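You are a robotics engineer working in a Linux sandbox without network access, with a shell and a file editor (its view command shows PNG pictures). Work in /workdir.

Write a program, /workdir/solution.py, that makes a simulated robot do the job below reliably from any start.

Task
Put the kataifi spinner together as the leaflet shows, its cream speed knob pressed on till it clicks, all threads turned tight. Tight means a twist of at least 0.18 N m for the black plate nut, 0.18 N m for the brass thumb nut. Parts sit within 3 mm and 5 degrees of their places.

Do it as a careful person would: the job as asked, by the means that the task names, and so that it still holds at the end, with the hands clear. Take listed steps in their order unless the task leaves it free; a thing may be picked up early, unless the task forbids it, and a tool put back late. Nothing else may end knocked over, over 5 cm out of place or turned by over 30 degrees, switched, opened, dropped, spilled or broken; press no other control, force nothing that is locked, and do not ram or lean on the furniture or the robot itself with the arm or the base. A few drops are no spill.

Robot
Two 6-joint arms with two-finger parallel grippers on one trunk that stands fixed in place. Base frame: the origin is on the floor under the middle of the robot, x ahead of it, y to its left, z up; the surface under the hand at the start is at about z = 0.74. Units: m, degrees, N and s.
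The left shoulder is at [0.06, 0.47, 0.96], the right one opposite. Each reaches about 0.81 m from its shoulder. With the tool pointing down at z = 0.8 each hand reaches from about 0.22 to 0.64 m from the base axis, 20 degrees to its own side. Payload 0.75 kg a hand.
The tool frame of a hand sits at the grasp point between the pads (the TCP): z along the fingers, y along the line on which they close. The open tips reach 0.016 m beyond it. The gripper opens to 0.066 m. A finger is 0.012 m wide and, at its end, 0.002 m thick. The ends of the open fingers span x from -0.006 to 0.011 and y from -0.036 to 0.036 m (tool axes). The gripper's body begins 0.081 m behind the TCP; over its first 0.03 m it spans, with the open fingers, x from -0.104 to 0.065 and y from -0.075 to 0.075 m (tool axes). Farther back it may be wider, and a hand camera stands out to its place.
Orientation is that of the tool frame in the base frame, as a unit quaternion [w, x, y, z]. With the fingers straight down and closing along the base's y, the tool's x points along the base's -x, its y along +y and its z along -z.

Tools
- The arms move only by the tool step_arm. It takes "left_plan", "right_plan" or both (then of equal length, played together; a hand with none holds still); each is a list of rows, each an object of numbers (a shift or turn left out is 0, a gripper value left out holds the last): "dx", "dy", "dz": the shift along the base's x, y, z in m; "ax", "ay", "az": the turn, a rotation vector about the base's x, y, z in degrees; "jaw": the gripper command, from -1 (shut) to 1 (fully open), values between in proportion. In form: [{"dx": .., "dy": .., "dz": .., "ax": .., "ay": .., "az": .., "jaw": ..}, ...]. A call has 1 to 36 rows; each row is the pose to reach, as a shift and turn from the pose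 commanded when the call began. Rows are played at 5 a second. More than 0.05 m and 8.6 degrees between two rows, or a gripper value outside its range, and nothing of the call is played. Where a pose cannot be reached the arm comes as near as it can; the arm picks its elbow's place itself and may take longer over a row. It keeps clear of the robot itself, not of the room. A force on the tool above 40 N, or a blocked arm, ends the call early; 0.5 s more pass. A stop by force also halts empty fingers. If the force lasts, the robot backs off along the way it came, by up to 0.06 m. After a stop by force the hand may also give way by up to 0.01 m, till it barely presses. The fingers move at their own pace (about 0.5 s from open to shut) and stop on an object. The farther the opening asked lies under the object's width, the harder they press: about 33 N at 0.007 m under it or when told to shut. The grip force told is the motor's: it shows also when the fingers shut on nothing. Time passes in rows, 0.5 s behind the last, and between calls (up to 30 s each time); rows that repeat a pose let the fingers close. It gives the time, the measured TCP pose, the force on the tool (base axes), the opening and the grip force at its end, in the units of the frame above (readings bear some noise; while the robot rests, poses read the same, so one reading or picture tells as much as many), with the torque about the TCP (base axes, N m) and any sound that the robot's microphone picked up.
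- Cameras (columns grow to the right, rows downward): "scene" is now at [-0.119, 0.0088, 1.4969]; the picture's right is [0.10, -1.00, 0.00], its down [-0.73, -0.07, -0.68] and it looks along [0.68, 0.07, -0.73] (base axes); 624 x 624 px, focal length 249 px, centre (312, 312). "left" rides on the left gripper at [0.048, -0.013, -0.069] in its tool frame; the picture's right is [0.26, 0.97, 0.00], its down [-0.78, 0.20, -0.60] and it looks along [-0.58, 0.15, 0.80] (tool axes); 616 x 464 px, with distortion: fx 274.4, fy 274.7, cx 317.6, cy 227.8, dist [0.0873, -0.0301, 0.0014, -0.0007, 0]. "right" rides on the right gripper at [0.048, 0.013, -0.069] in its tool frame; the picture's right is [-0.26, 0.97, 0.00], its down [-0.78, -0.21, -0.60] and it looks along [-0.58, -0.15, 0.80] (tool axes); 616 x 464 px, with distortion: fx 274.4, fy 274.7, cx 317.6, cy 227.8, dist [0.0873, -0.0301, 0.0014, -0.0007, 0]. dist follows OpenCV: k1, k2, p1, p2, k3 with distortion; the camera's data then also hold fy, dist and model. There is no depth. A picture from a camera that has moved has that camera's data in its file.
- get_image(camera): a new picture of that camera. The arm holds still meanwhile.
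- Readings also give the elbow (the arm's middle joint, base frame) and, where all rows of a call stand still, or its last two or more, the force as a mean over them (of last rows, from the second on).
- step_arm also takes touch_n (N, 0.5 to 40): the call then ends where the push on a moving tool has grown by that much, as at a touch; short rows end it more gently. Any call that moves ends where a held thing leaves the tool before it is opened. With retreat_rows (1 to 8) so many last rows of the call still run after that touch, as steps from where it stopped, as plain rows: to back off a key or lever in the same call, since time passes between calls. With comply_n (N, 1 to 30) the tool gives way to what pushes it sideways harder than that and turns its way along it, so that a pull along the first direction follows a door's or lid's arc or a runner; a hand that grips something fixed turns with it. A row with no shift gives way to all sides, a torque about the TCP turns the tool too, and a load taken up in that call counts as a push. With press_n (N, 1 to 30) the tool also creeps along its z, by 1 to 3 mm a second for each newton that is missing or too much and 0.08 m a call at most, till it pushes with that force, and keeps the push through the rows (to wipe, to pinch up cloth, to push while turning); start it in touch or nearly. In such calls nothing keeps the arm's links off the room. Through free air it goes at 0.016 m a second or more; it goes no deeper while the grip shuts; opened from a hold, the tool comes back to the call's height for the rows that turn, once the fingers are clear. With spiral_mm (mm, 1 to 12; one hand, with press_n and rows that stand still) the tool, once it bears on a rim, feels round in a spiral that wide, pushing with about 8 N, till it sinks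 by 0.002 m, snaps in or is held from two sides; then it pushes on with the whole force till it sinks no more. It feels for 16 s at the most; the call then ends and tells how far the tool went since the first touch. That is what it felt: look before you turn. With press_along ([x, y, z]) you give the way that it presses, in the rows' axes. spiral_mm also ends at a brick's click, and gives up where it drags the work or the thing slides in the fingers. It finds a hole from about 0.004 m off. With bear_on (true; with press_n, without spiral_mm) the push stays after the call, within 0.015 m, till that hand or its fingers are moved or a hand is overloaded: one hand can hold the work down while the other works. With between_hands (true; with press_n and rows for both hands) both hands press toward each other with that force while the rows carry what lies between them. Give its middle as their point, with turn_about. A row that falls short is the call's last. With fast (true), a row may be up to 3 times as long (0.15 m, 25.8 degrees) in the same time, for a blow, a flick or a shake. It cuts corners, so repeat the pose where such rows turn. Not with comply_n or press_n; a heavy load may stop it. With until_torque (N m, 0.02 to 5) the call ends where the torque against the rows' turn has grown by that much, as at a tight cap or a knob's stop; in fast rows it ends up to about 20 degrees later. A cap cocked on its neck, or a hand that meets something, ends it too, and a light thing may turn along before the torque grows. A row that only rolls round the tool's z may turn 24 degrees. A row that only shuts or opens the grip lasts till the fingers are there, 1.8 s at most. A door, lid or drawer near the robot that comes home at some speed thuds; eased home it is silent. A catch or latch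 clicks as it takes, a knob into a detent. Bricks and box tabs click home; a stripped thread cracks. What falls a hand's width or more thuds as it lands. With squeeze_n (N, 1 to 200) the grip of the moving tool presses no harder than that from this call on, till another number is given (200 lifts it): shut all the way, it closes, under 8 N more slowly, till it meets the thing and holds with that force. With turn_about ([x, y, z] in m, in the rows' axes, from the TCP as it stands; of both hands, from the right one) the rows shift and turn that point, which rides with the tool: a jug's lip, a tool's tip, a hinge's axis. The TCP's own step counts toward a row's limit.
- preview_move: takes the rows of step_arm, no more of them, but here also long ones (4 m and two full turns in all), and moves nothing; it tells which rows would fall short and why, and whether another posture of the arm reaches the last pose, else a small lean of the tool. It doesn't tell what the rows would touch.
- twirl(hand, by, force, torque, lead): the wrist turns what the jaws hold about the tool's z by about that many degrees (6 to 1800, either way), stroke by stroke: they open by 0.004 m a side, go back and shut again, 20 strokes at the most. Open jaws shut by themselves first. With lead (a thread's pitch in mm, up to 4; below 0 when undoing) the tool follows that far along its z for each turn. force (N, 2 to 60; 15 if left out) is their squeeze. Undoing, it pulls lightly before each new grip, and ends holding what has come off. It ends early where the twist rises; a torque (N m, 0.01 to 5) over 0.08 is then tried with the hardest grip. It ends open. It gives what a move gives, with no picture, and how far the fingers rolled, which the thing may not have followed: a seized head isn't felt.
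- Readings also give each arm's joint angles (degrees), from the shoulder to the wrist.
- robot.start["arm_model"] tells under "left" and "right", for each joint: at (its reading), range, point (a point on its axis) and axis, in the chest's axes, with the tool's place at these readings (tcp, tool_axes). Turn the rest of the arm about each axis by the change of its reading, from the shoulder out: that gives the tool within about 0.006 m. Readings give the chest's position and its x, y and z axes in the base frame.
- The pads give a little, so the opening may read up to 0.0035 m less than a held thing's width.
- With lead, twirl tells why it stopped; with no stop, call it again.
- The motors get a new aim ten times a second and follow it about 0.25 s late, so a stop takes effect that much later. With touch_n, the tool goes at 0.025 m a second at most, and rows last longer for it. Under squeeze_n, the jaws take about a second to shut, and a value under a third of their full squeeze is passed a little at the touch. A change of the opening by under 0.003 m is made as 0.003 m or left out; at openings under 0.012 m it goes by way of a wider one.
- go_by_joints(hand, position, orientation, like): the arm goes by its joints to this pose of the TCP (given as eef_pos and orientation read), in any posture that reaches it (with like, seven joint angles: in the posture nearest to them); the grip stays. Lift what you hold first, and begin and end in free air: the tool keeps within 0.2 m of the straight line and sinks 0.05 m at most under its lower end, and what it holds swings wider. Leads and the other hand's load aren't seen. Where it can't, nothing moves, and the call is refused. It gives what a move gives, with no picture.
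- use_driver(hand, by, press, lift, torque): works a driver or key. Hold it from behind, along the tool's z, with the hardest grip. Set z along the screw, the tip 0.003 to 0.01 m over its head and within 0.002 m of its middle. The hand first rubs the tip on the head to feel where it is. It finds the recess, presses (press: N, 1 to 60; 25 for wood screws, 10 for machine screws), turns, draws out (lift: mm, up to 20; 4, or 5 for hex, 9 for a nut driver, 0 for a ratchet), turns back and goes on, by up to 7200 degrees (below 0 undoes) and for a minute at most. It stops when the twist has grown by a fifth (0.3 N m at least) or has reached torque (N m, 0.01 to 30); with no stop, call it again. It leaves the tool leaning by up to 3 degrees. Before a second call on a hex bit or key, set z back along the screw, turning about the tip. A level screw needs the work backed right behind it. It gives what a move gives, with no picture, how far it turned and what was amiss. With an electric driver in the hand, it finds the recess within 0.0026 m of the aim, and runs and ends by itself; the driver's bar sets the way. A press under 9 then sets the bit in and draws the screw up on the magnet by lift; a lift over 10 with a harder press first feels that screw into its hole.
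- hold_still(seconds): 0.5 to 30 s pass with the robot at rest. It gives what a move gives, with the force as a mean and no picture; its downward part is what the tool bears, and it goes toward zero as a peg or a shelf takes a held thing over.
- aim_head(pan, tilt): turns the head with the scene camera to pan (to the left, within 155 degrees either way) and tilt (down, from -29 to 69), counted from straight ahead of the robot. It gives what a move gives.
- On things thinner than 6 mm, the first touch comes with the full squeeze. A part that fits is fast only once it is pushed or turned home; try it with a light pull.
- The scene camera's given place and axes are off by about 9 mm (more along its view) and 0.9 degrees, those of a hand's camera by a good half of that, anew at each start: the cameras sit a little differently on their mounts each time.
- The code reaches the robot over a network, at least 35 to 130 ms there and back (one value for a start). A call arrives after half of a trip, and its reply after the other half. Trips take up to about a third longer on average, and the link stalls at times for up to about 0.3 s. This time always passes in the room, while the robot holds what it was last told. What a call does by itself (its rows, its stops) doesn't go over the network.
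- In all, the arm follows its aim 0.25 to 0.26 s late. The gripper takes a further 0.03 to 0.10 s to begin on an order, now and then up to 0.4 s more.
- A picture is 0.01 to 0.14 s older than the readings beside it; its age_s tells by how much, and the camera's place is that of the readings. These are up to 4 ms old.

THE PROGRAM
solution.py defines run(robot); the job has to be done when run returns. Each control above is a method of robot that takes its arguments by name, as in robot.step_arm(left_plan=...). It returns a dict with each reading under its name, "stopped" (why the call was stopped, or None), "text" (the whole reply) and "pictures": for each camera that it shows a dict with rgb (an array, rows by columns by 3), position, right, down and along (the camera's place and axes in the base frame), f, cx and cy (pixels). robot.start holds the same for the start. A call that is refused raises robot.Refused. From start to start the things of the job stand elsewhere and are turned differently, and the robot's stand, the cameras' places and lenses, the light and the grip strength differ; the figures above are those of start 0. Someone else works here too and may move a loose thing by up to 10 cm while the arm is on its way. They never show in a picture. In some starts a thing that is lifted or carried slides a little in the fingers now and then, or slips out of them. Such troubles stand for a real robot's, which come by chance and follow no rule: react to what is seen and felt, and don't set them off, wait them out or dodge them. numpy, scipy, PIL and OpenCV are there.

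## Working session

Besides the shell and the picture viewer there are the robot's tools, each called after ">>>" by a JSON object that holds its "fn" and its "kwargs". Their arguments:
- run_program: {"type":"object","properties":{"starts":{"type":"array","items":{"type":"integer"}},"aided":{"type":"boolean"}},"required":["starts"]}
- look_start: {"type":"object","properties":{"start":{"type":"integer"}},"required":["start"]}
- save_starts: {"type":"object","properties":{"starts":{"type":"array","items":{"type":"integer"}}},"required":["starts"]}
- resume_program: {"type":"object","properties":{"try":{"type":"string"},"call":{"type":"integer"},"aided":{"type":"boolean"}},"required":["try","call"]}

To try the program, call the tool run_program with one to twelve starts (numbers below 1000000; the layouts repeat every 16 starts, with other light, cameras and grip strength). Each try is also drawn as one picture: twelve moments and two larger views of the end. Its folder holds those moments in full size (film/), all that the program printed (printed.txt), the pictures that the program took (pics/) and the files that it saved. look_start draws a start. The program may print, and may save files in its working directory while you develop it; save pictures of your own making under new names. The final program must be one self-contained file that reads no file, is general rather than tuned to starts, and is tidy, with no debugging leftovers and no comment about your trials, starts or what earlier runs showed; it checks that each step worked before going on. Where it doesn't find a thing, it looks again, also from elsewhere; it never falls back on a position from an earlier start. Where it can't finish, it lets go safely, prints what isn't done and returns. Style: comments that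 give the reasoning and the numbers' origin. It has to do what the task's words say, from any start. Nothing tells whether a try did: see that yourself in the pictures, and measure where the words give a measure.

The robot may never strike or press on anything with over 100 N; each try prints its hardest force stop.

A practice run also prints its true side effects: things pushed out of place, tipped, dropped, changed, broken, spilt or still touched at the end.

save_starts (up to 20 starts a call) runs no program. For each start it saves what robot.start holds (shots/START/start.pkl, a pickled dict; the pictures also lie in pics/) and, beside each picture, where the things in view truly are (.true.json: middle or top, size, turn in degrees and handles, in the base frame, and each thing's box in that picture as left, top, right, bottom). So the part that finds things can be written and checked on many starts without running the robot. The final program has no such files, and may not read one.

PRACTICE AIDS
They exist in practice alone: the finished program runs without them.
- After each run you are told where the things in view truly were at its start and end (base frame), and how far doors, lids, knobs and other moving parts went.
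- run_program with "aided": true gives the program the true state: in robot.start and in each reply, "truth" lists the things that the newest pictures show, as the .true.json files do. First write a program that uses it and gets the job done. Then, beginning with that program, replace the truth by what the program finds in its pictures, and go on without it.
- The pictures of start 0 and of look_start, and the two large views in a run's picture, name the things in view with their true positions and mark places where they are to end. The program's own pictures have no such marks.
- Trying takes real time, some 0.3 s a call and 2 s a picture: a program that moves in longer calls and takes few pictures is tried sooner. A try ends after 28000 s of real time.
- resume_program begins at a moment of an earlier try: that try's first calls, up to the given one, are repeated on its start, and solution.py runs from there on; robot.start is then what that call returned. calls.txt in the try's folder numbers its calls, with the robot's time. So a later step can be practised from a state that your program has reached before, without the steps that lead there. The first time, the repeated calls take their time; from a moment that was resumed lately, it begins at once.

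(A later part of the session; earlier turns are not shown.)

```bash
cd /workdir; cat src/j_job.py
```

```text
# ----------------------------------------------------------------------------
# The job
# ----------------------------------------------------------------------------

# The leaflet's steps: the kind of part, its seats in the base's frame, the height at which
# it first meets what it goes on or into, and how far it then stands proud of its seat (mm).
STEPS = [
    ("hub", [(0, 0, BASE_TOP)], SPINDLE_TOP, 0),
    ("plate", [(0, 0, 64)], SPINDLE_TOP, 0),
    ("plate nut", [(0, 0, 86)], SPINDLE_TOP, 7),
    ("sleeve", [(x, 0, BASE_TOP) for x in POSTS], POST_TOP, 0),
    ("bar", [(0, 0, 112)], POST_TOP, 0),
    ("nozzle", [(x, 0, 122 - NOZZLE_NECK) for x in NOZZLE_HOLES], 122, 0),
    ("hopper", [(0, 0, 122)], POST_TOP, 0),
    ("thumb nut", [(x, 0, 136) for x in POSTS], POST_TOP, 10.4),
    ("lid", [(0, 0, 172)], 178, 0),
    ("knob", [(*SHAFT, 53)], SHAFT_TOP, 6),
]
PATIENCE = 10  # the failures within one step after which the job is given up
PITCH = 1.25 * MM  # M8
TIGHT = 0.3  # N m: the 0.18 asked, and room for the joints' friction in the reading
TURN_PLAY = 9  # mm by which the jaws open between strokes
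EXTRA_MOVE = 5  # what a second move costs, in the units of strain
NEAR = 0.035  # the room that a finger needs beside a part, with a tall neighbour
Move = collections.namedtuple("Move", "cost hand part targets", defaults=(None,) * 3)


def distance(a, b):
    """The gap between two parts, up to 0.05 m."""
    return min(Obstacles([(p.shape, p.pose)]).clearance(q.pose, q.shape.skin, 0.05, False)[0] for p, q in ((a, b), (b, a)))


class Job(Mover):
    clicked = False

    def open_seats(self, kind, seats, entry, proud):
        taken = [part.berth.seat for part in self.parts if part.kind == kind and part.fitted]
        return [Berth(kind, self.on_base(*seat), (entry - seat[2]) * MM, seat=seat, proud=proud * MM)
                for seat in seats if seat not in taken]

    def stands(self, part):
        """Places where a part can be set down to be taken anew, by the other hand if need be."""
        kind, racks = part.kind, [rack.pose for rack in self.loose("rack")]
        if kind == "plate":
            berths = [Berth(kind, self.on_base(x, 0, BASE_TOP), (POST_TOP - BASE_TOP) * MM) for x in POSTS]
        elif kind == "nozzle":
            berths = [Berth(kind, rack @ pose(np.array([x, 0, RACK_TOP - NOZZLE_NECK]) * MM), NOZZLE_NECK * MM)
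                      for rack in racks for x in RACK_HOLES]
            spots = self.clear_spots(part, range(0, 360, 45), 0.045)
            for side in SIDE.values() if len(spots) else ():
                distances = norm(spots[:, :2, 3] - [0.4, 0.27 * side])
                berths += [Berth(kind, T, 0) for T in spots[np.argsort(distances)[:8]]]
        else:
            xs = (-50, -25, 0, 25, 50) if HOLDS[kind][2] == 180 else (-72, -36, 0, 36, 72)
            places = [rack @ pose(np.array([x, 0, RACK_TOP]) * MM) for rack in racks for x in xs]
            deck = 70 if any(other.kind == "plate" and other.fitted for other in self.parts) else BASE_TOP
            if not any(other.kind == "bar" and other.fitted for other in self.parts):
                places += [self.on_base(x, y, deck) for x in (-45, 0, 45) for y in (-65, 65)]
            berths = [Berth(kind, T, 0) for T in places]
        others = self.obstacles(without=part)
        return [berth for berth in berths if others.clearance(
            raised(berth.pose, 6 * MM), part.shape.skin, table=False)[0] > (-5 * MM if berth.entry else 4 * MM)]

    def direct(self, parts, targets, limit=np.inf):
        """The cheapest single move of one of the parts to one of the targets."""
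        best = Move(limit)
        for part in parts if targets else ():
            for hand in self.hands:
                cost = self.plan(hand, part, self.resting(part), targets, best.cost)[0]
                if cost < best.cost:
                    best = Move(cost, hand, part, targets)
        return best

    def relay(self, parts, seats, limit):
        """The cheapest move to a stand, counting the move from there to a seat."""
        best = Move(limit)
        for part in parts if limit > EXTRA_MOVE else ():
            for stand in self.stands(part):
                rest = EXTRA_MOVE + min(self.plan(hand, part, stand, seats, best.cost - EXTRA_MOVE)[0] for hand in self.hands)
                move = self.direct([part], [stand], best.cost - rest) if rest < best.cost else Move(np.inf)
                if move.part:
                    best = move._replace(cost=move.cost + rest)
        return best

    def put_aside(self, other, parts):
        """A move that takes a part well away from the given ones: onto the table, or else onto a stand."""
        if any(part.middle[2] > other.top[2] - 0.012 and distance(part, other) < 3 * MM for part in self.parts[1:] if part is not other):
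            return Move(np.inf)  # something lies on it
        wanted = Obstacles([(part.shape, part.pose) for part in parts])
        for margin in (0.06, 0.04, 0.025, 0.01, None):
            if margin:
                spots = self.clear_spots(other, yaw_of(other.pose) + np.r_[-90:91:30, -8, 8], margin)
                berths = [Berth(other.kind, T, 0) for T in spots[self.rng.permutation(len(spots))[:150]]]
            else:
                berths = self.stands(other) if other.kind != "rack" else []
            berths = [berth for berth in berths if wanted.clearance(berth.pose, other.shape.skin, 0.05, False)[0] > NEAR]
            move = self.direct([other], berths, 12)
            if move.part:
                break
        return move

    def make_room(self, parts, seats, limit):
        """The cheapest move that takes a loose neighbour out of the way of one of the parts."""
        best, others = Move(limit), [other for other in self.parts[1:] if not other.fitted]
        for other in others if limit > EXTRA_MOVE else ():
            near = [part for part in parts if part is not other and distance(part, other) < NEAR]
            if near:
                index = self.parts.index(other)
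                self.parts.remove(other)
                then = self.direct(near, seats, best.cost - EXTRA_MOVE)
                then = min(then, self.relay(near, seats, then.cost), key=lambda move: move.cost)
                self.parts.insert(index, other)
                # If no one neighbour is to blame, any is taken away, for several may be.
                if then.part or best.cost == np.inf:
                    move = self.put_aside(other, near)
                    if move.part:
                        best = move._replace(cost=min(then.cost, 100) + EXTRA_MOVE)
        return best

    def choose(self, parts, seats):
        """The best next move toward getting one of the parts onto one of the seats."""
        best = Move(np.inf)
        for way in (self.direct, self.relay, self.make_room):
            move = way(parts, seats, best.cost)
            best = move if move.part else best
        dbg("choose", parts[0].kind, round(best.cost, 1), best.part and (best.hand.name, best.part.kind, "direct" if best.targets is seats else "aside"))
        return best

    def bring(self, parts, seats):
        """Makes that move; if there is none, it frees a part that lies too near the base."""
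        move = self.choose(parts, seats)
        if move.part:
            self.pick(move.hand, move.part, move.targets)
            self.put(move.hand, move.targets)
            return
        for part in parts:
            if part.middle[2] < TABLE + 0.04 and distance(part, self.base) < NEAR:
                return self.shove(part)
        raise Trouble(f"found no way to move the {parts[0].kind}")

    def widest_stroke(self, hand, nut):
        """The worth of a hand's best stroke about a nut's axis, and the tool's poses along it."""
        poses, costs = (a[np.abs(np.array(LEANS) - 15) <= 35] for a in grips(nut.kind))
        tools = np.array([self.on_base(*nut.berth.seat) @ spin(-a * Z) for a in range(0, 360, 10)])[:, None] @ poses
        q = hand.arm.inverse(tools)
        good = (strain(q) < 3) & (strain(hand.arm.inverse(raised(tools, 0.025))) < np.inf)
        fingers, body = gripper_skin(hand.name, (HOLDS[nut.kind][0] + TURN_PLAY) * MM)
        around = self.obstacles(without=nut)
        if good.any():
            clear = raised(tools[good], 2 * MM)
            good[good] = (around.clearance(clear, body, 0.01) > 6 * MM) & (around.clearance(clear, fingers, 0.005) > 1.5 * MM)
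        links = good & np.roll(good, -1, 0) & (np.abs(np.roll(q, -1, 0) - q).max(-1) < 22)
        best = (-np.inf, None)
        for k, cost in enumerate(costs):
            for first in np.flatnonzero(links[:, k] & ~np.roll(links[:, k], 1)):
                n = min(np.roll(links[:, k], -first).argmin(), 24)
                best = max(best, (n - 3 * cost, np.roll(tools[:, k], -first, 0)[:n + 1]), key=lambda pair: pair[0])
        return best

    def tighten(self, nut):
        """Turns a nut down, stroke by stroke, until two strokes running end at the twist asked."""
        (_, tools), hand = max(((self.widest_stroke(hand, nut), hand) for hand in self.hands), key=lambda x: x[0][0])
        if tools is None or len(tools) < 4:
            raise Trouble(f"cannot get round the {nut.kind}")
        arm, wide = hand.arm, (HOLDS[nut.kind][0] + TURN_PLAY) * MM
        dbg("tighten", nut.kind, hand.name, len(tools) * 10 - 10, "lean", round(angle(tools[0][:3, 2], -Z)))
        height = (nut.pose - self.on_base(*nut.berth.seat))[2, 3]
        arm.set_opening(wide)
        self.travel(hand, arm.inverse(raised(tools[0], height + 0.022)))
        arm.descend(raised(tools[0], height + 1 * MM), 2 * MM)
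        turned, stops = 0, 0
        while stops < 2 and turned < 900 + 360 * height / PITCH:
            path = arm.inverse(raised(tools, max(height - PITCH * turned / 360, 0) + 1 * MM))
            if turned or stops:
                back = arm.inverse(raised(tools[done::-1], max(height - PITCH * turned / 360, 0) + 4 * MM))
                arm.follow(back[1::2] if done > 2 else back, 2.4)
                arm.step(path[0], learn=False)
            start = arm.tool
            arm.set_opening(0)
            if not gripping(arm, nut.kind):
                raise Trouble(f"the {nut.kind} did not come between the fingers")
            # A light push helps the thread to catch within the first turn and a half.
            push = dict(press_n=3, press_along=[0, 0, -1]) if turned < 540 and height > 3 * MM else {}
            stopped = arm.follow(path[1:], 0.5 if stops else 1, until_torque=TIGHT, **push)
            arm.command = None if push else arm.command
            done = norm(path - arm.joints).argmin()
            dbg("      stroke", turned, done, mmdeg(change(inv(tools[0]) @ start))[:3], arm.opening, arm.reading("torque")[2], bool(stopped))
            arm.set_opening(wide)
            if stopped and "torque" not in stopped:
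                raise Trouble(stopped)
            turned, stops = turned + 10 * done, (1 + stops * (done <= 3)) * bool(stopped)
        arm.slide(raised(arm.tool, 0.025))
        if self.check_seat(hand, nut) > HOME or stops < 2:
            raise Trouble(f"the {nut.kind} is not yet down and tight")

    def press_home(self, hand, knob):
        """Takes the knob again where it stands, and presses ever harder until it clicks."""
        arm = hand.arm
        berth = Berth(knob.kind, self.on_base(*knob.berth.seat), 0, 0.025 + knob.berth.proud)
        _, tool, opening = self.plan(hand, knob, berth, [berth])
        if tool is None:
            raise Trouble("cannot get at the knob")
        height = (knob.pose - berth.pose)[2, 3]
        arm.set_opening(opening)
        self.travel(hand, arm.inverse(raised(tool, berth.rise)))
        arm.descend(raised(tool, height + 2 * MM), 1.5 * MM)
        arm.set_opening(0)
        for force in (10, 20, 30):  # push fits take 6 to 30 N
            self.clicked = self.clicked or "click" in arm.press(force, 5)["text"]
            dbg("      press", force, mmdeg(change(inv(tool) @ arm.tool)), arm.reading("force"))
            if self.clicked:
                break
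        arm.set_opening(opening)
        arm.slide(raised(arm.tool, 0.025))
        if self.check_seat(hand, knob) > HOME or not self.clicked:
            raise Trouble("the knob has not clicked home")

    def finish(self, part):
        """Sees that a part which was put on its seat is home, and makes it fast if it has to be."""
        hand = self.nearest_hand(part)
        if self.check_seat(hand, part) > part.berth.proud + HOME:
            seat, part.berth = part.berth, Berth(part.kind, part.berth.pose, part.berth.entry)
            self.pick(hand, part, [seat])
            self.put(hand, [seat])
            raise Trouble(f"the {part.kind} had not gone home")
        if part.kind.endswith("nut"):
            self.tighten(part)
        if part.kind == "knob":
            self.press_home(hand, part)
        part.fast = True

    def advance(self, kind, *seating):
        """Makes the next move of a step; tells whether there was one to make."""
        unfinished = [part for part in self.parts if part.kind == kind and part.fitted and not part.fast]
        seats = self.open_seats(kind, *seating)
        borrowed = [part for part in self.parts if part.home is not None]
        if self.lost or (seats and not self.loose(kind)):
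            self.search()
            if seats and not self.loose(kind):
                raise Trouble(f"cannot find the {kind}")
        elif unfinished:
            self.finish(unfinished[0])
        elif seats:
            self.bring(self.loose(kind), seats)
        elif borrowed:
            rack = borrowed[0]
            if norm((rack.pose - rack.home)[:3, 3]) > 0.02 or abs(yaw_of(inv(rack.home) @ rack.pose)) > 10:
                self.bring([rack], [Berth(rack.kind, rack.home, 0)])
                self.inspect(self.nearest_hand(rack), rack)
            else:
                rack.home = None
        else:
            return False
        return True

    def do_step(self, step):
        self.failures, upset = 0, False
        for _ in range(40 + 6 * len(step[1])):
            try:
                if upset:
                    self.recover()
                    upset = False
                if not self.advance(*step):
                    return
                dbg(snap="after " + step[0])
            except Trouble as trouble:
                self.failures, upset = self.failures + 1, True
                dbg("TROUBLE", trouble, snap="trouble")
                if self.failures > PATIENCE:
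                    raise
        raise Trouble(f"getting nowhere with the {step[0]}")

    def stand_down(self):
        """Ends with both hands empty and away from the work."""
        for hand in self.hands:
            self.go(hand, hand.parked)


def run(robot):
    job = Job(robot)
    if not job.surveyed:
        job.survey()
        job.search()
    for step in STEPS:
        job.do_step(step)
    job.stand_down()
```

```bash
cd /workdir; cat src/a_math.py src/b_arm.py
```

```text
import collections
import functools

import cv2
import numpy as np
from scipy.linalg import block_diag
from scipy.sparse.csgraph import dijkstra
from scipy.spatial import ConvexHull
from scipy.spatial.transform import Rotation

cv2.setNumThreads(1)

# ----------------------------------------------------------------------------
# Poses. Lengths are in metres and angles in degrees; a pose is a 4 x 4 matrix.
# ----------------------------------------------------------------------------

MM = 0.001
X, Y, Z = np.eye(3)


def unit(v):
    return v / (np.linalg.norm(v, axis=-1, keepdims=True) + 1e-15)


def norm(v):
    return np.linalg.norm(v, axis=-1)


def turn(vector):
    """The rotation matrix of a rotation vector."""
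    return cv2.Rodrigues(np.radians(np.asarray(vector, float)))[0]


def turn_vector(R):
    return Rotation.from_matrix(R).as_rotvec(degrees=True)


def pose(p=(0, 0, 0), R=np.eye(3)):
    T = np.eye(4)
    T[:3, :3], T[:3, 3] = R, p
    return T


def spin(vector):
    return pose(R=turn(vector))


def nudge(x):
    """The pose of a small change: a shift and a rotation vector in radians."""
    return pose(x[:3], turn(np.degrees(x[3:])))


def change(T):
    """The inverse of nudge."""
    return np.r_[T[:3, 3], np.radians(turn_vector(T[:3, :3]))]


def inv(T):
    return pose(-T[:3, :3].T @ T[:3, 3], T[:3, :3].T)


def apply(T, points):
    return np.asarray(points) @ T[:3, :3].T + T[:3, 3]


def raised(T, height):
    return pose(height * Z) @ T


def flat(x, y, z, yaw=0.0):
    return pose([x, y, z], turn(yaw * Z))


def yaw_of(T):
    return np.degrees(np.arctan2(T[1, 0], T[0, 0]))


def angle(u, v):
    return np.degrees(np.arccos(np.clip(unit(u) @ unit(v), -1, 1)))


def wrap(a, period=360):
    return (a + period / 2) % period - period / 2


def sigmoid(x):
    return 1 / (1 + np.exp(-np.clip(x, -30, 30)))


# ----------------------------------------------------------------------------
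# The arms. The link lengths are those of robot.start["arm_model"]. The six
# joints here are: waist, shoulder, elbow, forearm roll, wrist pitch, hand roll.
# ----------------------------------------------------------------------------

SIDE = {"left": 1, "right": -1}
UPPER_ARM = np.array([0.06, 0, 0.3])
FOREARM = 0.3
HAND = 0.1998
FULL_OPENING = 0.066

# The joints' ranges, less room for the reading errors. The elbow stays bent and
# the wrist pitched, because a straight joint loses a direction of movement.
JOINT_LOW = np.array([-100, -70, 32, -160, 16, -163])
JOINT_HIGH = np.array([100, 65, 160, 160, 116, 163])

# A joint starts to move once its command leads it by FRICTION degrees, and it
# hangs SAG degrees under its command for each N m of weight that it bears.
FRICTION = np.array([0.25, 0.6, 0.55, 0.15, 0.15, 0.15])
SAG = np.array([0, 0.115, 0.125, 0.3, 0.3, 0])


def shoulder(hand):
    return np.array([0.06, 0.47 * SIDE[hand], 0.96])


def chain(hand, q):
    """A point on each joint's axis, the axes, and the tool's pose."""
    R, axes = np.eye(3), []
    for k, (a, axis) in enumerate(zip(q, (Z, Y, Y, Z, Y, Z))):
        axes.append(R @ axis)
        R = R @ turn(a * axis)
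        if k == 1:
            elbow = shoulder(hand) + R @ UPPER_ARM
    wrist = elbow + FOREARM * axes[3]
    points = [shoulder(hand)] * 2 + [elbow] + [wrist] * 3
    return np.array(points), np.array(axes), pose(wrist + HAND * R[:, 2], R)


def forward(hand, q):
    return chain(hand, q)[2]


def jacobian(hand, q):
    """The tool's shift (m) and turn (radians) for one degree of each joint."""
    points, axes, T = chain(hand, q)
    return np.radians(np.r_[np.cross(axes, T[:3, 3] - points).T, axes.T])


def inverse(hand, T):
    """The joints for one tool pose or a stack of them; NaN where out of reach."""
    w = T[..., :3, 3] - HAND * T[..., :3, 2] - shoulder(hand)
    upper, crook = norm(UPPER_ARM), np.arctan2(UPPER_ARM[0], UPPER_ARM[2])
    with np.errstate(invalid="ignore"):
        bend = np.arccos((norm(w) ** 2 - upper**2 - FOREARM**2) / (2 * upper * FOREARM))
    waist = np.arctan2(w[..., 1], w[..., 0])
    pitch = np.arctan2(norm(w[..., :2]), w[..., 2])
    pitch -= np.arctan2(FOREARM * np.sin(bend), upper + FOREARM * np.cos(bend))
    c, s, cp, sp = np.cos(waist), np.sin(waist), np.cos(pitch + bend), np.sin(pitch + bend)
    rows = [[c * cp, s * cp, -sp], [-s, c, 0 * c], [c * sp, s * sp, cp]]
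    M = np.stack([np.stack(r, -1) for r in rows], -2) @ T[..., :3, :3]
    wrist = [np.arctan2(M[..., 1, 2], M[..., 0, 2]), np.arccos(np.clip(M[..., 2, 2], -1, 1)),
             np.arctan2(M[..., 2, 1], -M[..., 2, 0])]
    return np.degrees(np.stack([waist, pitch - crook, bend + crook] + wrist, -1))


def weight_torques(hand, q):
    """The torque of the links' weight on each joint; the masses (kg) are estimates."""
    points, axes, T = chain(hand, q)
    _, base, elbow, wrist = points[:4]
    masses = [(0.8, base + 0.7 * (elbow - base), 2), (0.87, elbow + 0.55 * (wrist - elbow), 3),
              (1.1, wrist + 0.09 * T[:3, 2], 5)]
    torque = np.zeros(6)
    for mass, centre, n in masses:
        torque[:n] += (np.cross(centre - points[:n], -9.81 * mass * Z) * axes[:n]).sum(1)
    return torque


class Trouble(Exception):
    """A step did not work as planned."""


class Arm:
    """Moves one arm. Its methods speak of true joints: the readings plus the offsets."""

    def __init__(self, link, hand):
        self.link, self.hand = link, hand
        self.offsets = np.zeros(6)
        self.root = np.eye(4)  # how the whole arm stands off its drawn place
        self.edges = np.array([-FRICTION, FRICTION])  # the lead needed to go down, up
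        self.command = None  # the commanded pose, where it is known
        self.signs = np.array([-SIDE[hand], 1, 1, -SIDE[hand], 1, -SIDE[hand]])

    def reading(self, name):
        return self.link.readings[f"{self.hand}_{name}"]

    def read_joints(self, T=None):
        """The joint readings, refined by the tool's pose, which is told more finely."""
        q = self.signs * np.array(self.reading("joint angles"))[[0, 1, 3, 4, 5, 6]]
        if T is None:
            R = Rotation.from_quat(np.roll(self.reading("orientation"), -1)).as_matrix()
            T = pose(self.reading("eef_pos"), R)
        F = forward(self.hand, q)
        miss = np.r_[T[:3, 3] - F[:3, 3], np.radians(turn_vector(T[:3, :3] @ F[:3, :3].T))]
        weight = 1 / np.repeat([0.05 * MM, np.radians(0.035)], 3)
        J = jacobian(self.hand, q) * weight[:, None]
        return q + np.linalg.solve(J.T @ J + np.eye(6) / 0.05**2, J.T @ (miss * weight))

    @property
    def joints(self):
        return self.read_joints() + self.offsets

    @property
    def tool(self):
        return self.forward(self.joints)

    @property
    def opening(self):
        return self.reading("opening")

    def forward(self, q):
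        return self.root @ forward(self.hand, q)

    def inverse(self, T):
        return inverse(self.hand, inv(self.root) @ T)

    def aim_for(self, q, way):
        """The joint command that brings the arm to q, coming from q - way."""
        share = np.clip(way / 0.06, -1, 1) / 2 + 0.5
        lead = self.edges[0] * (1 - share) + self.edges[1] * share
        return q - self.offsets - SAG * weight_torques(self.hand, q) + lead

    def send(self, aim):
        """One short move by go_by_joints, which is absolute and steadier than rows."""
        T = forward(self.hand, aim)
        quaternion = np.roll(Rotation.from_matrix(T[:3, :3]).as_quat(), 1)
        reply = self.link.call("go_by_joints", hand=self.hand, position=T[:3, 3].tolist(),
                               orientation=quaternion.tolist(),
                               like=np.insert(aim * self.signs, 2, 0).tolist())
        self.command = None if reply["stopped"] else T
        return reply

    def step(self, q, learn=True):
        """A short move to q. In free air, what it misses by corrects the next one."""
        way = q - self.joints
        reply = self.send(self.aim_for(q, way))
        if learn:
            miss = np.clip(q - self.joints, -0.5, 0.5) * (np.abs(way) > 0.04)
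            self.edges += miss * np.where([way < 0, way > 0], 0.55, 0.15)
        return reply

    def play(self, aims, **options):
        """Plays joint commands as rows of step_arm; tells why it was stopped, if it was."""
        if self.command is None:
            self.send(self.aim_for(self.joints, np.zeros(6)))
        poses = [forward(self.hand, aim) for aim in aims]
        while poses:
            start = self.command
            if start is None:
                return "the arm did not come to rest"
            turns = [turn_vector(T[:3, :3] @ start[:3, :3].T) for T in poses[:36]]
            # A rotation vector is unique only under half a turn.
            n = next((k for k, t in enumerate(turns) if norm(t) > 150), len(turns))
            rows = [dict(zip(("dx", "dy", "dz", "ax", "ay", "az"), np.r_[(T - start)[:3, 3], t].tolist()))
                    for T, t in zip(poses[:n], turns)]
            reply = self.link.call("step_arm", **{f"{self.hand}_plan": rows}, **options)
            self.command, poses = poses[n - 1], poses[n:]
            if reply["stopped"] or "out of reach" in reply["text"]:
                self.command = None
                return reply["stopped"] or "a pose was out of reach"
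        return None

    def follow(self, path, pace=1.0, **options):
        """Goes through the true joints in path, at this share of the rows' top speed."""
        here, aims = self.joints, []
        last = forward(self.hand, self.aim_for(here, np.zeros(6)))
        for q in path:
            n = int(np.ceil(max(np.abs(q - here).max() / 10 / max(pace, 1), 1)))
            while True:
                leg = [self.aim_for(here + (q - here) * k / n, (q - here) / n) for k in range(1, n + 1)]
                poses = [last] + [forward(self.hand, aim) for aim in leg]
                # A row may be 50 mm and 8.6 degrees long; the first also takes up the friction.
                size = max(max(norm((B - A)[:3, 3]) / 0.04, norm(turn_vector(B[:3, :3] @ A[:3, :3].T)) / 7.5)
                           for A, B in zip(poses, poses[1:]))
                if size <= pace or n > 200:
                    break
                n = max(n + 1, int(n * min(size / pace, 2)))
            aims, here, last = aims + leg, q, poses[-1]
        if self.command is not None:
            first = forward(self.hand, aims[0])
            gap = change(inv(self.command) @ first)
            if max(norm(gap[:3]) / 0.049, np.degrees(norm(gap[3:])) / 8.5) > (3 if pace > 1 else 1):
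                self.command = None
        return self.play(aims, **options, **({"fast": True} if pace > 1 else {}))

    def slide(self, T, pace=0.35):
        """Takes the tool along a straight line to T, to within about a millimetre."""
        here = self.tool
        way = change(inv(here) @ T)
        n = int(max(norm(way[:3]) / 0.012, np.degrees(norm(way[3:])) / 6)) + 1
        path = self.inverse(np.array([here @ nudge(way * k / n) for k in range(1, n + 1)]))
        if np.isnan(path).any():
            raise Trouble("a place is out of reach")
        stopped = self.follow(path, pace) if n > 1 else self.step(path[-1])["stopped"]
        if stopped:
            raise Trouble(stopped)

    def descend(self, T, sideways, points=np.zeros((1, 3))):
        """Comes down on T in short steps, each of which corrects the next, until the points (in
        the tool's frame) are less than sideways off. The joints' friction is the same only
        while they keep their direction, so after a miss it starts anew from above."""
        for attempt in range(5):
            if attempt or not 0.008 < (self.tool - T)[2, 3] < 0.018:
                self.slide(raised(T, 0.014))
            for height in (9 * MM, 6 * MM, 3 * MM, 0):
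                if (self.tool - T)[2, 3] > height + 1 * MM:
                    self.slide(raised(T, height))
            if norm((apply(self.tool, points) - apply(T, points))[:, :2]).max() < sideways * (1 + 0.2 * attempt):
                return

    def press(self, force, rows=2, **options):
        """Creeps straight down until it pushes with this force."""
        self.command = None
        plan = {f"{self.hand}_plan": [{}] * rows}
        return self.link.call("step_arm", **plan, press_n=force, press_along=[0, 0, -1], **options)

    def set_opening(self, width, **options):
        jaw = float(np.clip(2 * width / FULL_OPENING - 1, -1, 1))
        if self.link.call("step_arm", **{f"{self.hand}_plan": [{"jaw": jaw}]}, **options)["stopped"]:
            self.command = None


class Link:
    """The robot, with the newest readings and all that the microphone has heard."""

    def __init__(self, robot):
        self.robot, self.readings, self.replies = robot, robot.start, []

    def call(self, name, **arguments):
        try:
            reply = getattr(self.robot, name)(**arguments)
        except self.robot.Refused as refusal:
            raise Trouble(f"{name} was refused: {refusal}") from None
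        if "left_eef_pos" in reply:
            self.readings = reply
            self.replies.append(reply["text"])
        return reply
```

```bash
cd /workdir; cat src/i_job.py
```

```text
# ----------------------------------------------------------------------------
# Taking a part from one place to another
# ----------------------------------------------------------------------------

PICK_PLAYS = (16, 8, 4)  # mm by which the jaws are wider than a part: as a rule, and in tight room
PLACE_PLAYS = (8, 5)
PADS = pose([0.0028, 0, 0.009])  # about where the pads bear on a part
HOME = 2.2 * MM  # the 3 mm asked, less what a measurement may be off


def gripping(arm, kind):
    """Whether the shut jaws stand at this part's width; the pads give by up to 3.5 mm."""
    return -4 * MM < arm.opening - HOLDS[kind][0] * MM < 1.5 * MM


class Mover(Bench):
    failures = 0  # in the present step

    def on_base(self, x, y, z):
        return self.base.pose @ pose(np.array([x, y, z]) * MM)

    def nearest_hand(self, part):
        return min(self.hands, key=lambda hand: norm(hand.arm.tool[:3, 3] - part.middle))

    def resting(self, part):
        """The berth from which a part is taken: it has to rise off any peg, and above its neighbours."""
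        if part.berth is not None:
            return Berth(part.kind, part.pose, max(part.berth.entry - (part.pose - part.berth.pose)[2, 3], 0))
        if part.kind == "nozzle" and part.pose[2, 2] > 0.7:
            return Berth(part.kind, part.pose, NOZZLE_NECK * MM)
        return Berth(part.kind, part.pose, 0, 0.018 + min(np.ptp(apply(part.pose, part.shape.skin)[:, 2]), 0.03))

    def plan(self, hand, part, source, targets, limit=np.inf):
        """The cost of taking part from source to one of the targets, the grip's place and opening."""
        poses, costs = grips(part.kind)
        # After a failure, chance has a say, so that the same is not tried over and over.
        costs = costs + min(self.failures, 3) * np.random.default_rng(self.failures).random(len(costs))
        around = self.obstacles(without=part)
        with_part = self.obstacles(without=part)
        with_part.groups += Obstacles([(part.shape, source.pose)]).groups
        pick = Reach(hand, [source], poses, with_part, PICK_PLAYS)
        if not pick.cost.min() < limit:
            return np.inf, None, None
        cost, k, places = cheapest([pick, Reach(hand, targets, poses, around, PLACE_PLAYS)], costs, limit)
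        return (cost, None, None) if k is None else (cost, pick.tools[places[0], k], pick.opening[places[0], k])

    def look_at(self, hand, part, slant):
        """A picture of a part from close by, about slant degrees off the vertical."""
        hand.arm.set_opening(FULL_OPENING) if hand.arm.opening < 0.06 and self.is_clear(hand) else None
        size = np.ptp(part.shape.skin, axis=0).max()
        q, tools = vantages(hand.eye, part.middle, [0.14 + 0.35 * size, 0.18 + 0.35 * size], (0, 12, 24, 36, 48))
        cameras = (tools @ hand.eye.mount)[:, :3, 3]
        offset = cameras - part.middle
        costs = 300 * norm(offset) + 80 * np.abs(norm(unit(offset)[:, :2]) - np.sin(np.radians(slant)))
        costs += 0.15 * norm((q - hand.arm.joints) * EFFORT) + 5 * strain(q) + 10 * self.failures * self.rng.random(len(q))
        costs += 50 * crosses(part.middle, cameras, [s for other in self.parts if other is not part and not
                                                     overlap(part, other) for s in other.solids])
        view = self.look_from(hand, q, tools, costs)
        if view is None:
            raise Trouble(f"cannot get a look at the {part.kind}")
        return view

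    def is_clear(self, hand):
        """Whether the jaws can open all the way where they are."""
        fingers = np.concatenate([gripper_skin(hand.name, opening)[0] for opening in (0.02, 0.04, FULL_OPENING)])
        return self.obstacles().clearance(hand.arm.tool, fingers)[0] > 5 * MM

    def inspect(self, hand, part):
        """Notes exactly where a part lies, and whether its neighbours are still where they were."""
        view = self.look_at(hand, part, 0)
        self.confirm(part, view, 5)
        if HOLDS[part.kind][2] == 90:
            part.pose = part.pose @ spin((square_turn(part, view) - yaw_of(part.pose)) * Z)
            self.confirm(part, view, 1)
        self.recheck([view])
        if self.lost:
            raise Trouble(f"something near the {part.kind} has been moved")

    def confirm(self, part, view, shift):
        fit = fit_part(part, [view], self.hiding(part), shift, 3)
        dbg("   confirm", view.index, fit and (round(fit.share, 2), fit.count, mmdeg(change(inv(part.pose) @ fit.pose))))
        if fit is None or fit.total < 12:
            return
        if fit.share < 0.35:
            self.lose(part)
            raise Trouble(f"the {part.kind} is not where it was")
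        part.pose = levelled(fit.pose, part.pose)

    def pick(self, hand, part, targets):
        arm = hand.arm
        self.inspect(hand, part)
        source = self.resting(part)
        cost, tool, opening = self.plan(hand, part, source, targets)
        if tool is None:
            raise Trouble(f"no grip for the {part.kind}")
        grip = inv(part.pose) @ tool
        dbg("pick", part.kind, hand.name, round(cost, 1), "lean", round(angle(tool[:3, 2], -Z)), "cam low" if tool[2, 0] < 0 else "cam high", arm.inverse(tool).round(), round(opening / MM))
        arm.set_opening(opening)
        self.travel(hand, arm.inverse(raised(tool, source.rise)))
        self.confirm(part, hand.eye.look(), 2)
        tool = part.pose @ grip
        arm.descend(tool, np.clip((opening - HOLDS[part.kind][0] * MM) / 3, 1.2 * MM, 2.5 * MM))
        arm.set_opening(0)
        dbg("   closed", arm.opening, arm.reading("grip_force"), mmdeg(change(inv(tool) @ arm.tool)))
        if not gripping(arm, part.kind):
            self.lose(part)
            raise Trouble(f"the {part.kind} did not come between the fingers")
        self.parts.remove(part)
        if part.kind == "rack" and part.home is None:
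            part.home = part.pose
        part.berth = None
        hand.held, hand.in_hand, hand.source = part, inv(arm.tool) @ part.pose, source
        hand.in_hand[1, 3] -= apply(hand.in_hand, HOLDS[part.kind][1] * MM * Z)[1]  # the jaws centre it
        arm.slide(raised(arm.tool, source.rise), 0.35)
        self.see_in_hand(hand)

    def see_in_hand(self, hand):
        """Measures how the part sits. The pads fix all but a slide between them and a pivot about them."""
        part, held = hand.held, hand.in_hand
        if not gripping(hand.arm, part.kind):
            raise Trouble(f"the {part.kind} has slipped")
        view = hand.eye.look()
        carry = carry_over(inv(held) @ PADS)
        spread, sighting = carry @ spread_of([2, 0.3, 2], [0.5, 2, 0.5]) @ carry.T, [(part.shape, view, hand.eye.mount, ())]
        fit = Fit(held, spread, sighting, (12, 8, 5, 3, 2))
        if fit.share < 0.6:  # it may have slid farther than the first search reaches
            slides = self.rng.normal(0, [5 * MM, 0, 5 * MM, 0, np.radians(6), 0], (24, 6))
            other = max((Fit(PADS @ nudge(x) @ inv(PADS) @ held, spread, sighting, (12, 8, 5, 3, 2)) for x in slides),
                        key=lambda fit: fit.count)
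            fit = other if other.count > 1.25 * fit.count + 2 else fit
        dbg("   in hand", view.index, round(fit.share, 2), fit.count, mmdeg(np.linalg.solve(carry, change(inv(held) @ fit.pose))), note=(view.index, part.kind, held, fit.pose))
        if fit.share > 0.3:
            hand.in_hand = fit.pose
        return view

    def carry(self, hand, targets):
        """Takes what the hand holds to above the best of the targets; returns the pose to put it in."""
        # A part that sits higher in the fingers than planned is let go that much sooner.
        for early in (0, 2 * MM, 4 * MM):
            reach = Reach(hand, targets, inv(hand.in_hand)[None], self.obstacles(), PLACE_PLAYS, early)
            cost, k, places = cheapest([reach], np.zeros(1))
            if k is not None:
                break
        else:
            raise Trouble(f"cannot take the {hand.held.kind} to its place")
        i = places[0]
        self.travel(hand, hand.arm.inverse(raised(reach.tools[i, 0], reach.berths[i].rise)))
        return reach.berths[i], reach.places[i], reach.opening[i, 0]

    def lower(self, hand, berth, place):
        """Lowers what the hand holds till it bears; tells how high its middle and its ends stay."""
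        arm, part = hand.arm, hand.held
        holes = np.outer(POSTS, X) * MM * (HOLDS[part.kind][2] == 180) * np.ptp(part.shape.skin[:, 0]) / 0.31

        def heights():
            dbg("      at", mmdeg(change(inv(place) @ arm.tool @ hand.in_hand)), arm.reading("force"))
            return (apply(arm.tool @ hand.in_hand, holes) - apply(place, holes))[:, 2]

        above = raised(place, berth.entry + 2.5 * MM) @ inv(hand.in_hand)
        # Pegs and holes have about 1.5 mm of play and chamfer between them.
        arm.descend(above, 0.9 * MM if berth.entry else 3 * MM, apply(hand.in_hand, holes))
        dbg(snap="over " + part.kind)
        left, stuck = heights().mean(), 0
        while left > berth.proud + 1.5 * MM and stuck < (2 if berth.entry else 1):
            arm.press(5, spiral_mm=3) if stuck else arm.press(3)
            before, left = left, heights().mean()
            # A plain press goes 80 mm at most; if it went less, the part is bearing on something.
            stuck = 0 if before - left > (2 * MM if stuck else 0.07) else stuck + 1
        self.see_in_hand(hand)
        return heights()

    def put(self, hand, targets):
        """Puts what the hand holds on the best of the targets, and lets go."""
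        arm, part = hand.arm, hand.held
        berth, place, opening = self.carry(hand, targets)
        for _ in range(3):
            view = self.see_in_hand(hand)
            if berth.seat:
                before = self.base.pose
                self.follow_base(view, placed(part.shape.solids, view.tool @ hand.in_hand))
                place = self.base.pose @ inv(before) @ place
            left = self.lower(hand, berth, place)
            # Once it is well on its pegs it is let go, for a part that wedges in the fingers then slides home.
            if left.max() < max(berth.proud + HOME, berth.entry - 8 * MM if berth.entry else 6 * MM):
                break
            arm.slide(raised(arm.tool, max(berth.rise - left.min(), 0)))
        else:
            raise Trouble(f"the {part.kind} does not go into its place")
        arm.set_opening(opening)
        part.pose, part.berth, hand.held = raised(place, berth.proud), berth, None
        self.parts.append(part)
        arm.slide(raised(arm.tool, max(berth.rise - left.min(), 0.02)), 0.5)

    def check_seat(self, hand, part):
        """Measures how far a part stands above its seat; gives it up if it is not over it at all."""
        view, yaw = self.look_at(hand, part, 36), yaw_of(inv(self.base.pose) @ part.pose)
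        seat = self.follow_base(view) @ flat(*np.array(part.berth.seat) * MM, yaw)
        sighting, spread = [(part.shape, view, view.camera, self.hiding(part))], resting_spread(part, [0.6, 0.6, 4], 1.5)
        fit = max((Fit(raised(seat, height), spread, sighting, (8, 5, 3, 2))
                   for height in np.arange(0, part.berth.entry + 0.003, 0.006)), key=lambda fit: fit.share)
        off = inv(seat) @ fit.pose
        dbg("   SEAT", part.kind, view.index, round(fit.share, 2), fit.count, mmdeg(change(off)), truth(part), note=(view.index, part.kind, inv(view.tool) @ seat, inv(view.tool) @ fit.pose))
        if fit.share < 0.35 or norm(off[:2, 3]) > 3 * MM:
            self.lose(part)
            raise Trouble(f"the {part.kind} is not on its seat")
        part.pose = self.on_base(*part.berth.seat) @ flat(0, 0, max(off[2, 3], 0), yaw)
        return off[2, 3] if angle(off[:3, 2], Z) < 4 else np.inf

    def withdraw(self, hand):
        """Takes a hand straight up until it is clear, or as far as it can go."""
        tools = np.array([raised(hand.arm.tool, height) for height in np.arange(0, 0.14, 0.01)])
        tools = tools[:np.argmin(np.r_[within_limits(hand.arm.inverse(tools), -8), False])]
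        if len(tools) > 1:
            k = np.argmax(np.r_[self.obstacles().clearance(tools[:-1], hand.skin()) > 0.015, True])
            if k or not hand.held:
                hand.arm.slide(tools[max(k, 1)])

    def recover(self):
        """After a failure: gets both hands clear and empty, and notes a part that has slipped out."""
        for hand in self.hands:
            arm = hand.arm
            if hand.held and not gripping(arm, hand.held.kind):
                dbg("   SLIPPED", hand.held.kind, arm.opening, arm.tool[:3, 3])
                self.lost.append(arm.tool[:2, 3])
                hand.held = None
            if not hand.held and arm.reading("grip_force") > 5:
                arm.set_opening(min(arm.opening + 8 * MM, FULL_OPENING))
            if np.abs(arm.joints - hand.parked)[:3].max() > 5:
                self.withdraw(hand)
            if hand.held:
                self.see_in_hand(hand)
                part = hand.held
                spots = self.clear_spots(part, range(0, 360, 30), 0.03)
                spots = spots[np.argsort(norm(spots[:, :3, 3] - arm.tool[:3, 3]))[:60]]
                self.put(hand, [hand.source] + [Berth(part.kind, T, 0) for T in spots])

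    def shove(self, part):
        """Pushes a part away from the base's wall with the tips of the shut fingers."""
        self.inspect(self.nearest_hand(part), part)
        ways = turn(yaw_of(self.base.pose) * Z) @ np.array([X, Y, -X, -Y]).T
        wall = Obstacles([(BASE_BOX, self.base.pose)])
        away = ways.T[wall.clearance([pose(0.01 * way) @ part.pose for way in ways.T], part.shape.skin, 0.1, False).argmax()]
        others = Obstacles([(other.shape, other.pose) for other in self.parts[1:] if other is not part])
        distances = np.arange(0.012, 0.031, 0.003)
        free = others.clearance([pose(d * away) @ part.pose for d in distances], part.shape.skin, table=False) > 1 * MM
        distance = distances[max(np.argmin(np.r_[free, False]) - 1, 0)]
        # The hand leans away from the wall, so that the fingers' thick roots stay clear of it.
        azimuth, sideways = np.degrees(np.arctan2(away[1], away[0])), np.cross(Z, away)
        turns = np.array([spin((azimuth + a) * Z) @ spin(lean * Y) @ spin((roll - a) * Z) @ pose(R=DOWN)
                          for a in (-45, 0, 45) for lean in (15, 22, 30) for roll in range(0, 360, 45)])
        tips = gripper_skin("left", 0)[0]
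        turns[:, :2, 3] = part.middle[:2] - 0.016 * turns[:, :2, 2]
        turns[:, 2, 3] = part.middle[2] - 2.5 * MM - (turns[:, 2, :3] @ tips.T).min(1)
        shifts = [(back, aside) for back in np.arange(4, 32, 1.5) for aside in (0, -8, 8, -16, 16)]
        tools = np.concatenate([pose((aside * sideways - back * away) * MM) @ turns for back, aside in shifts])
        obstacles = self.obstacles()
        gaps = np.concatenate([obstacles.clearance(some, tips, 0.004, False) for some in np.split(tools, len(shifts))])
        costs = 8 * ramp(gaps, 0.004, 0.001) + np.repeat([abs(aside) / 8 + back / 10 for back, aside in shifts], len(turns))
        stages = np.array([raised(tools, 0.06), tools, pose((distance + 0.003) * away) @ tools])
        costs = np.array([np.where(gaps > MM, costs, np.inf) + strain(hand.arm.inverse(stages)).max(0) for hand in self.hands])
        for k in np.argsort(costs, None)[:np.isfinite(costs).sum()]:
            hand, tool = self.hands[k // len(tools)], tools[k % len(tools)]
            way_down = [raised(tool, height) for height in (0, 0.01, 0.02, 0.04, 0.06)]
            if (obstacles.clearance(way_down, tips, table=False).min() > MM
                    and obstacles.clearance(way_down, gripper_skin(hand.name, 0)[1]).min() > 0.008):
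                break
        else:
            raise Trouble(f"cannot get at the {part.kind}")
        dbg("shove", part.kind, hand.name, distance, hand.arm.inverse(tool).round(), gaps[k % len(tools)], shifts[k % len(tools) // len(turns)])
        hand.arm.set_opening(0)
        self.travel(hand, hand.arm.inverse(raised(tool, 0.06)))
        hand.arm.descend(tool, 1.2 * MM)
        self.lose(part)
        hand.arm.slide(pose((distance + 0.003) * away) @ tool, 0.1)
        hand.arm.slide(raised(hand.arm.tool, 0.06))
```

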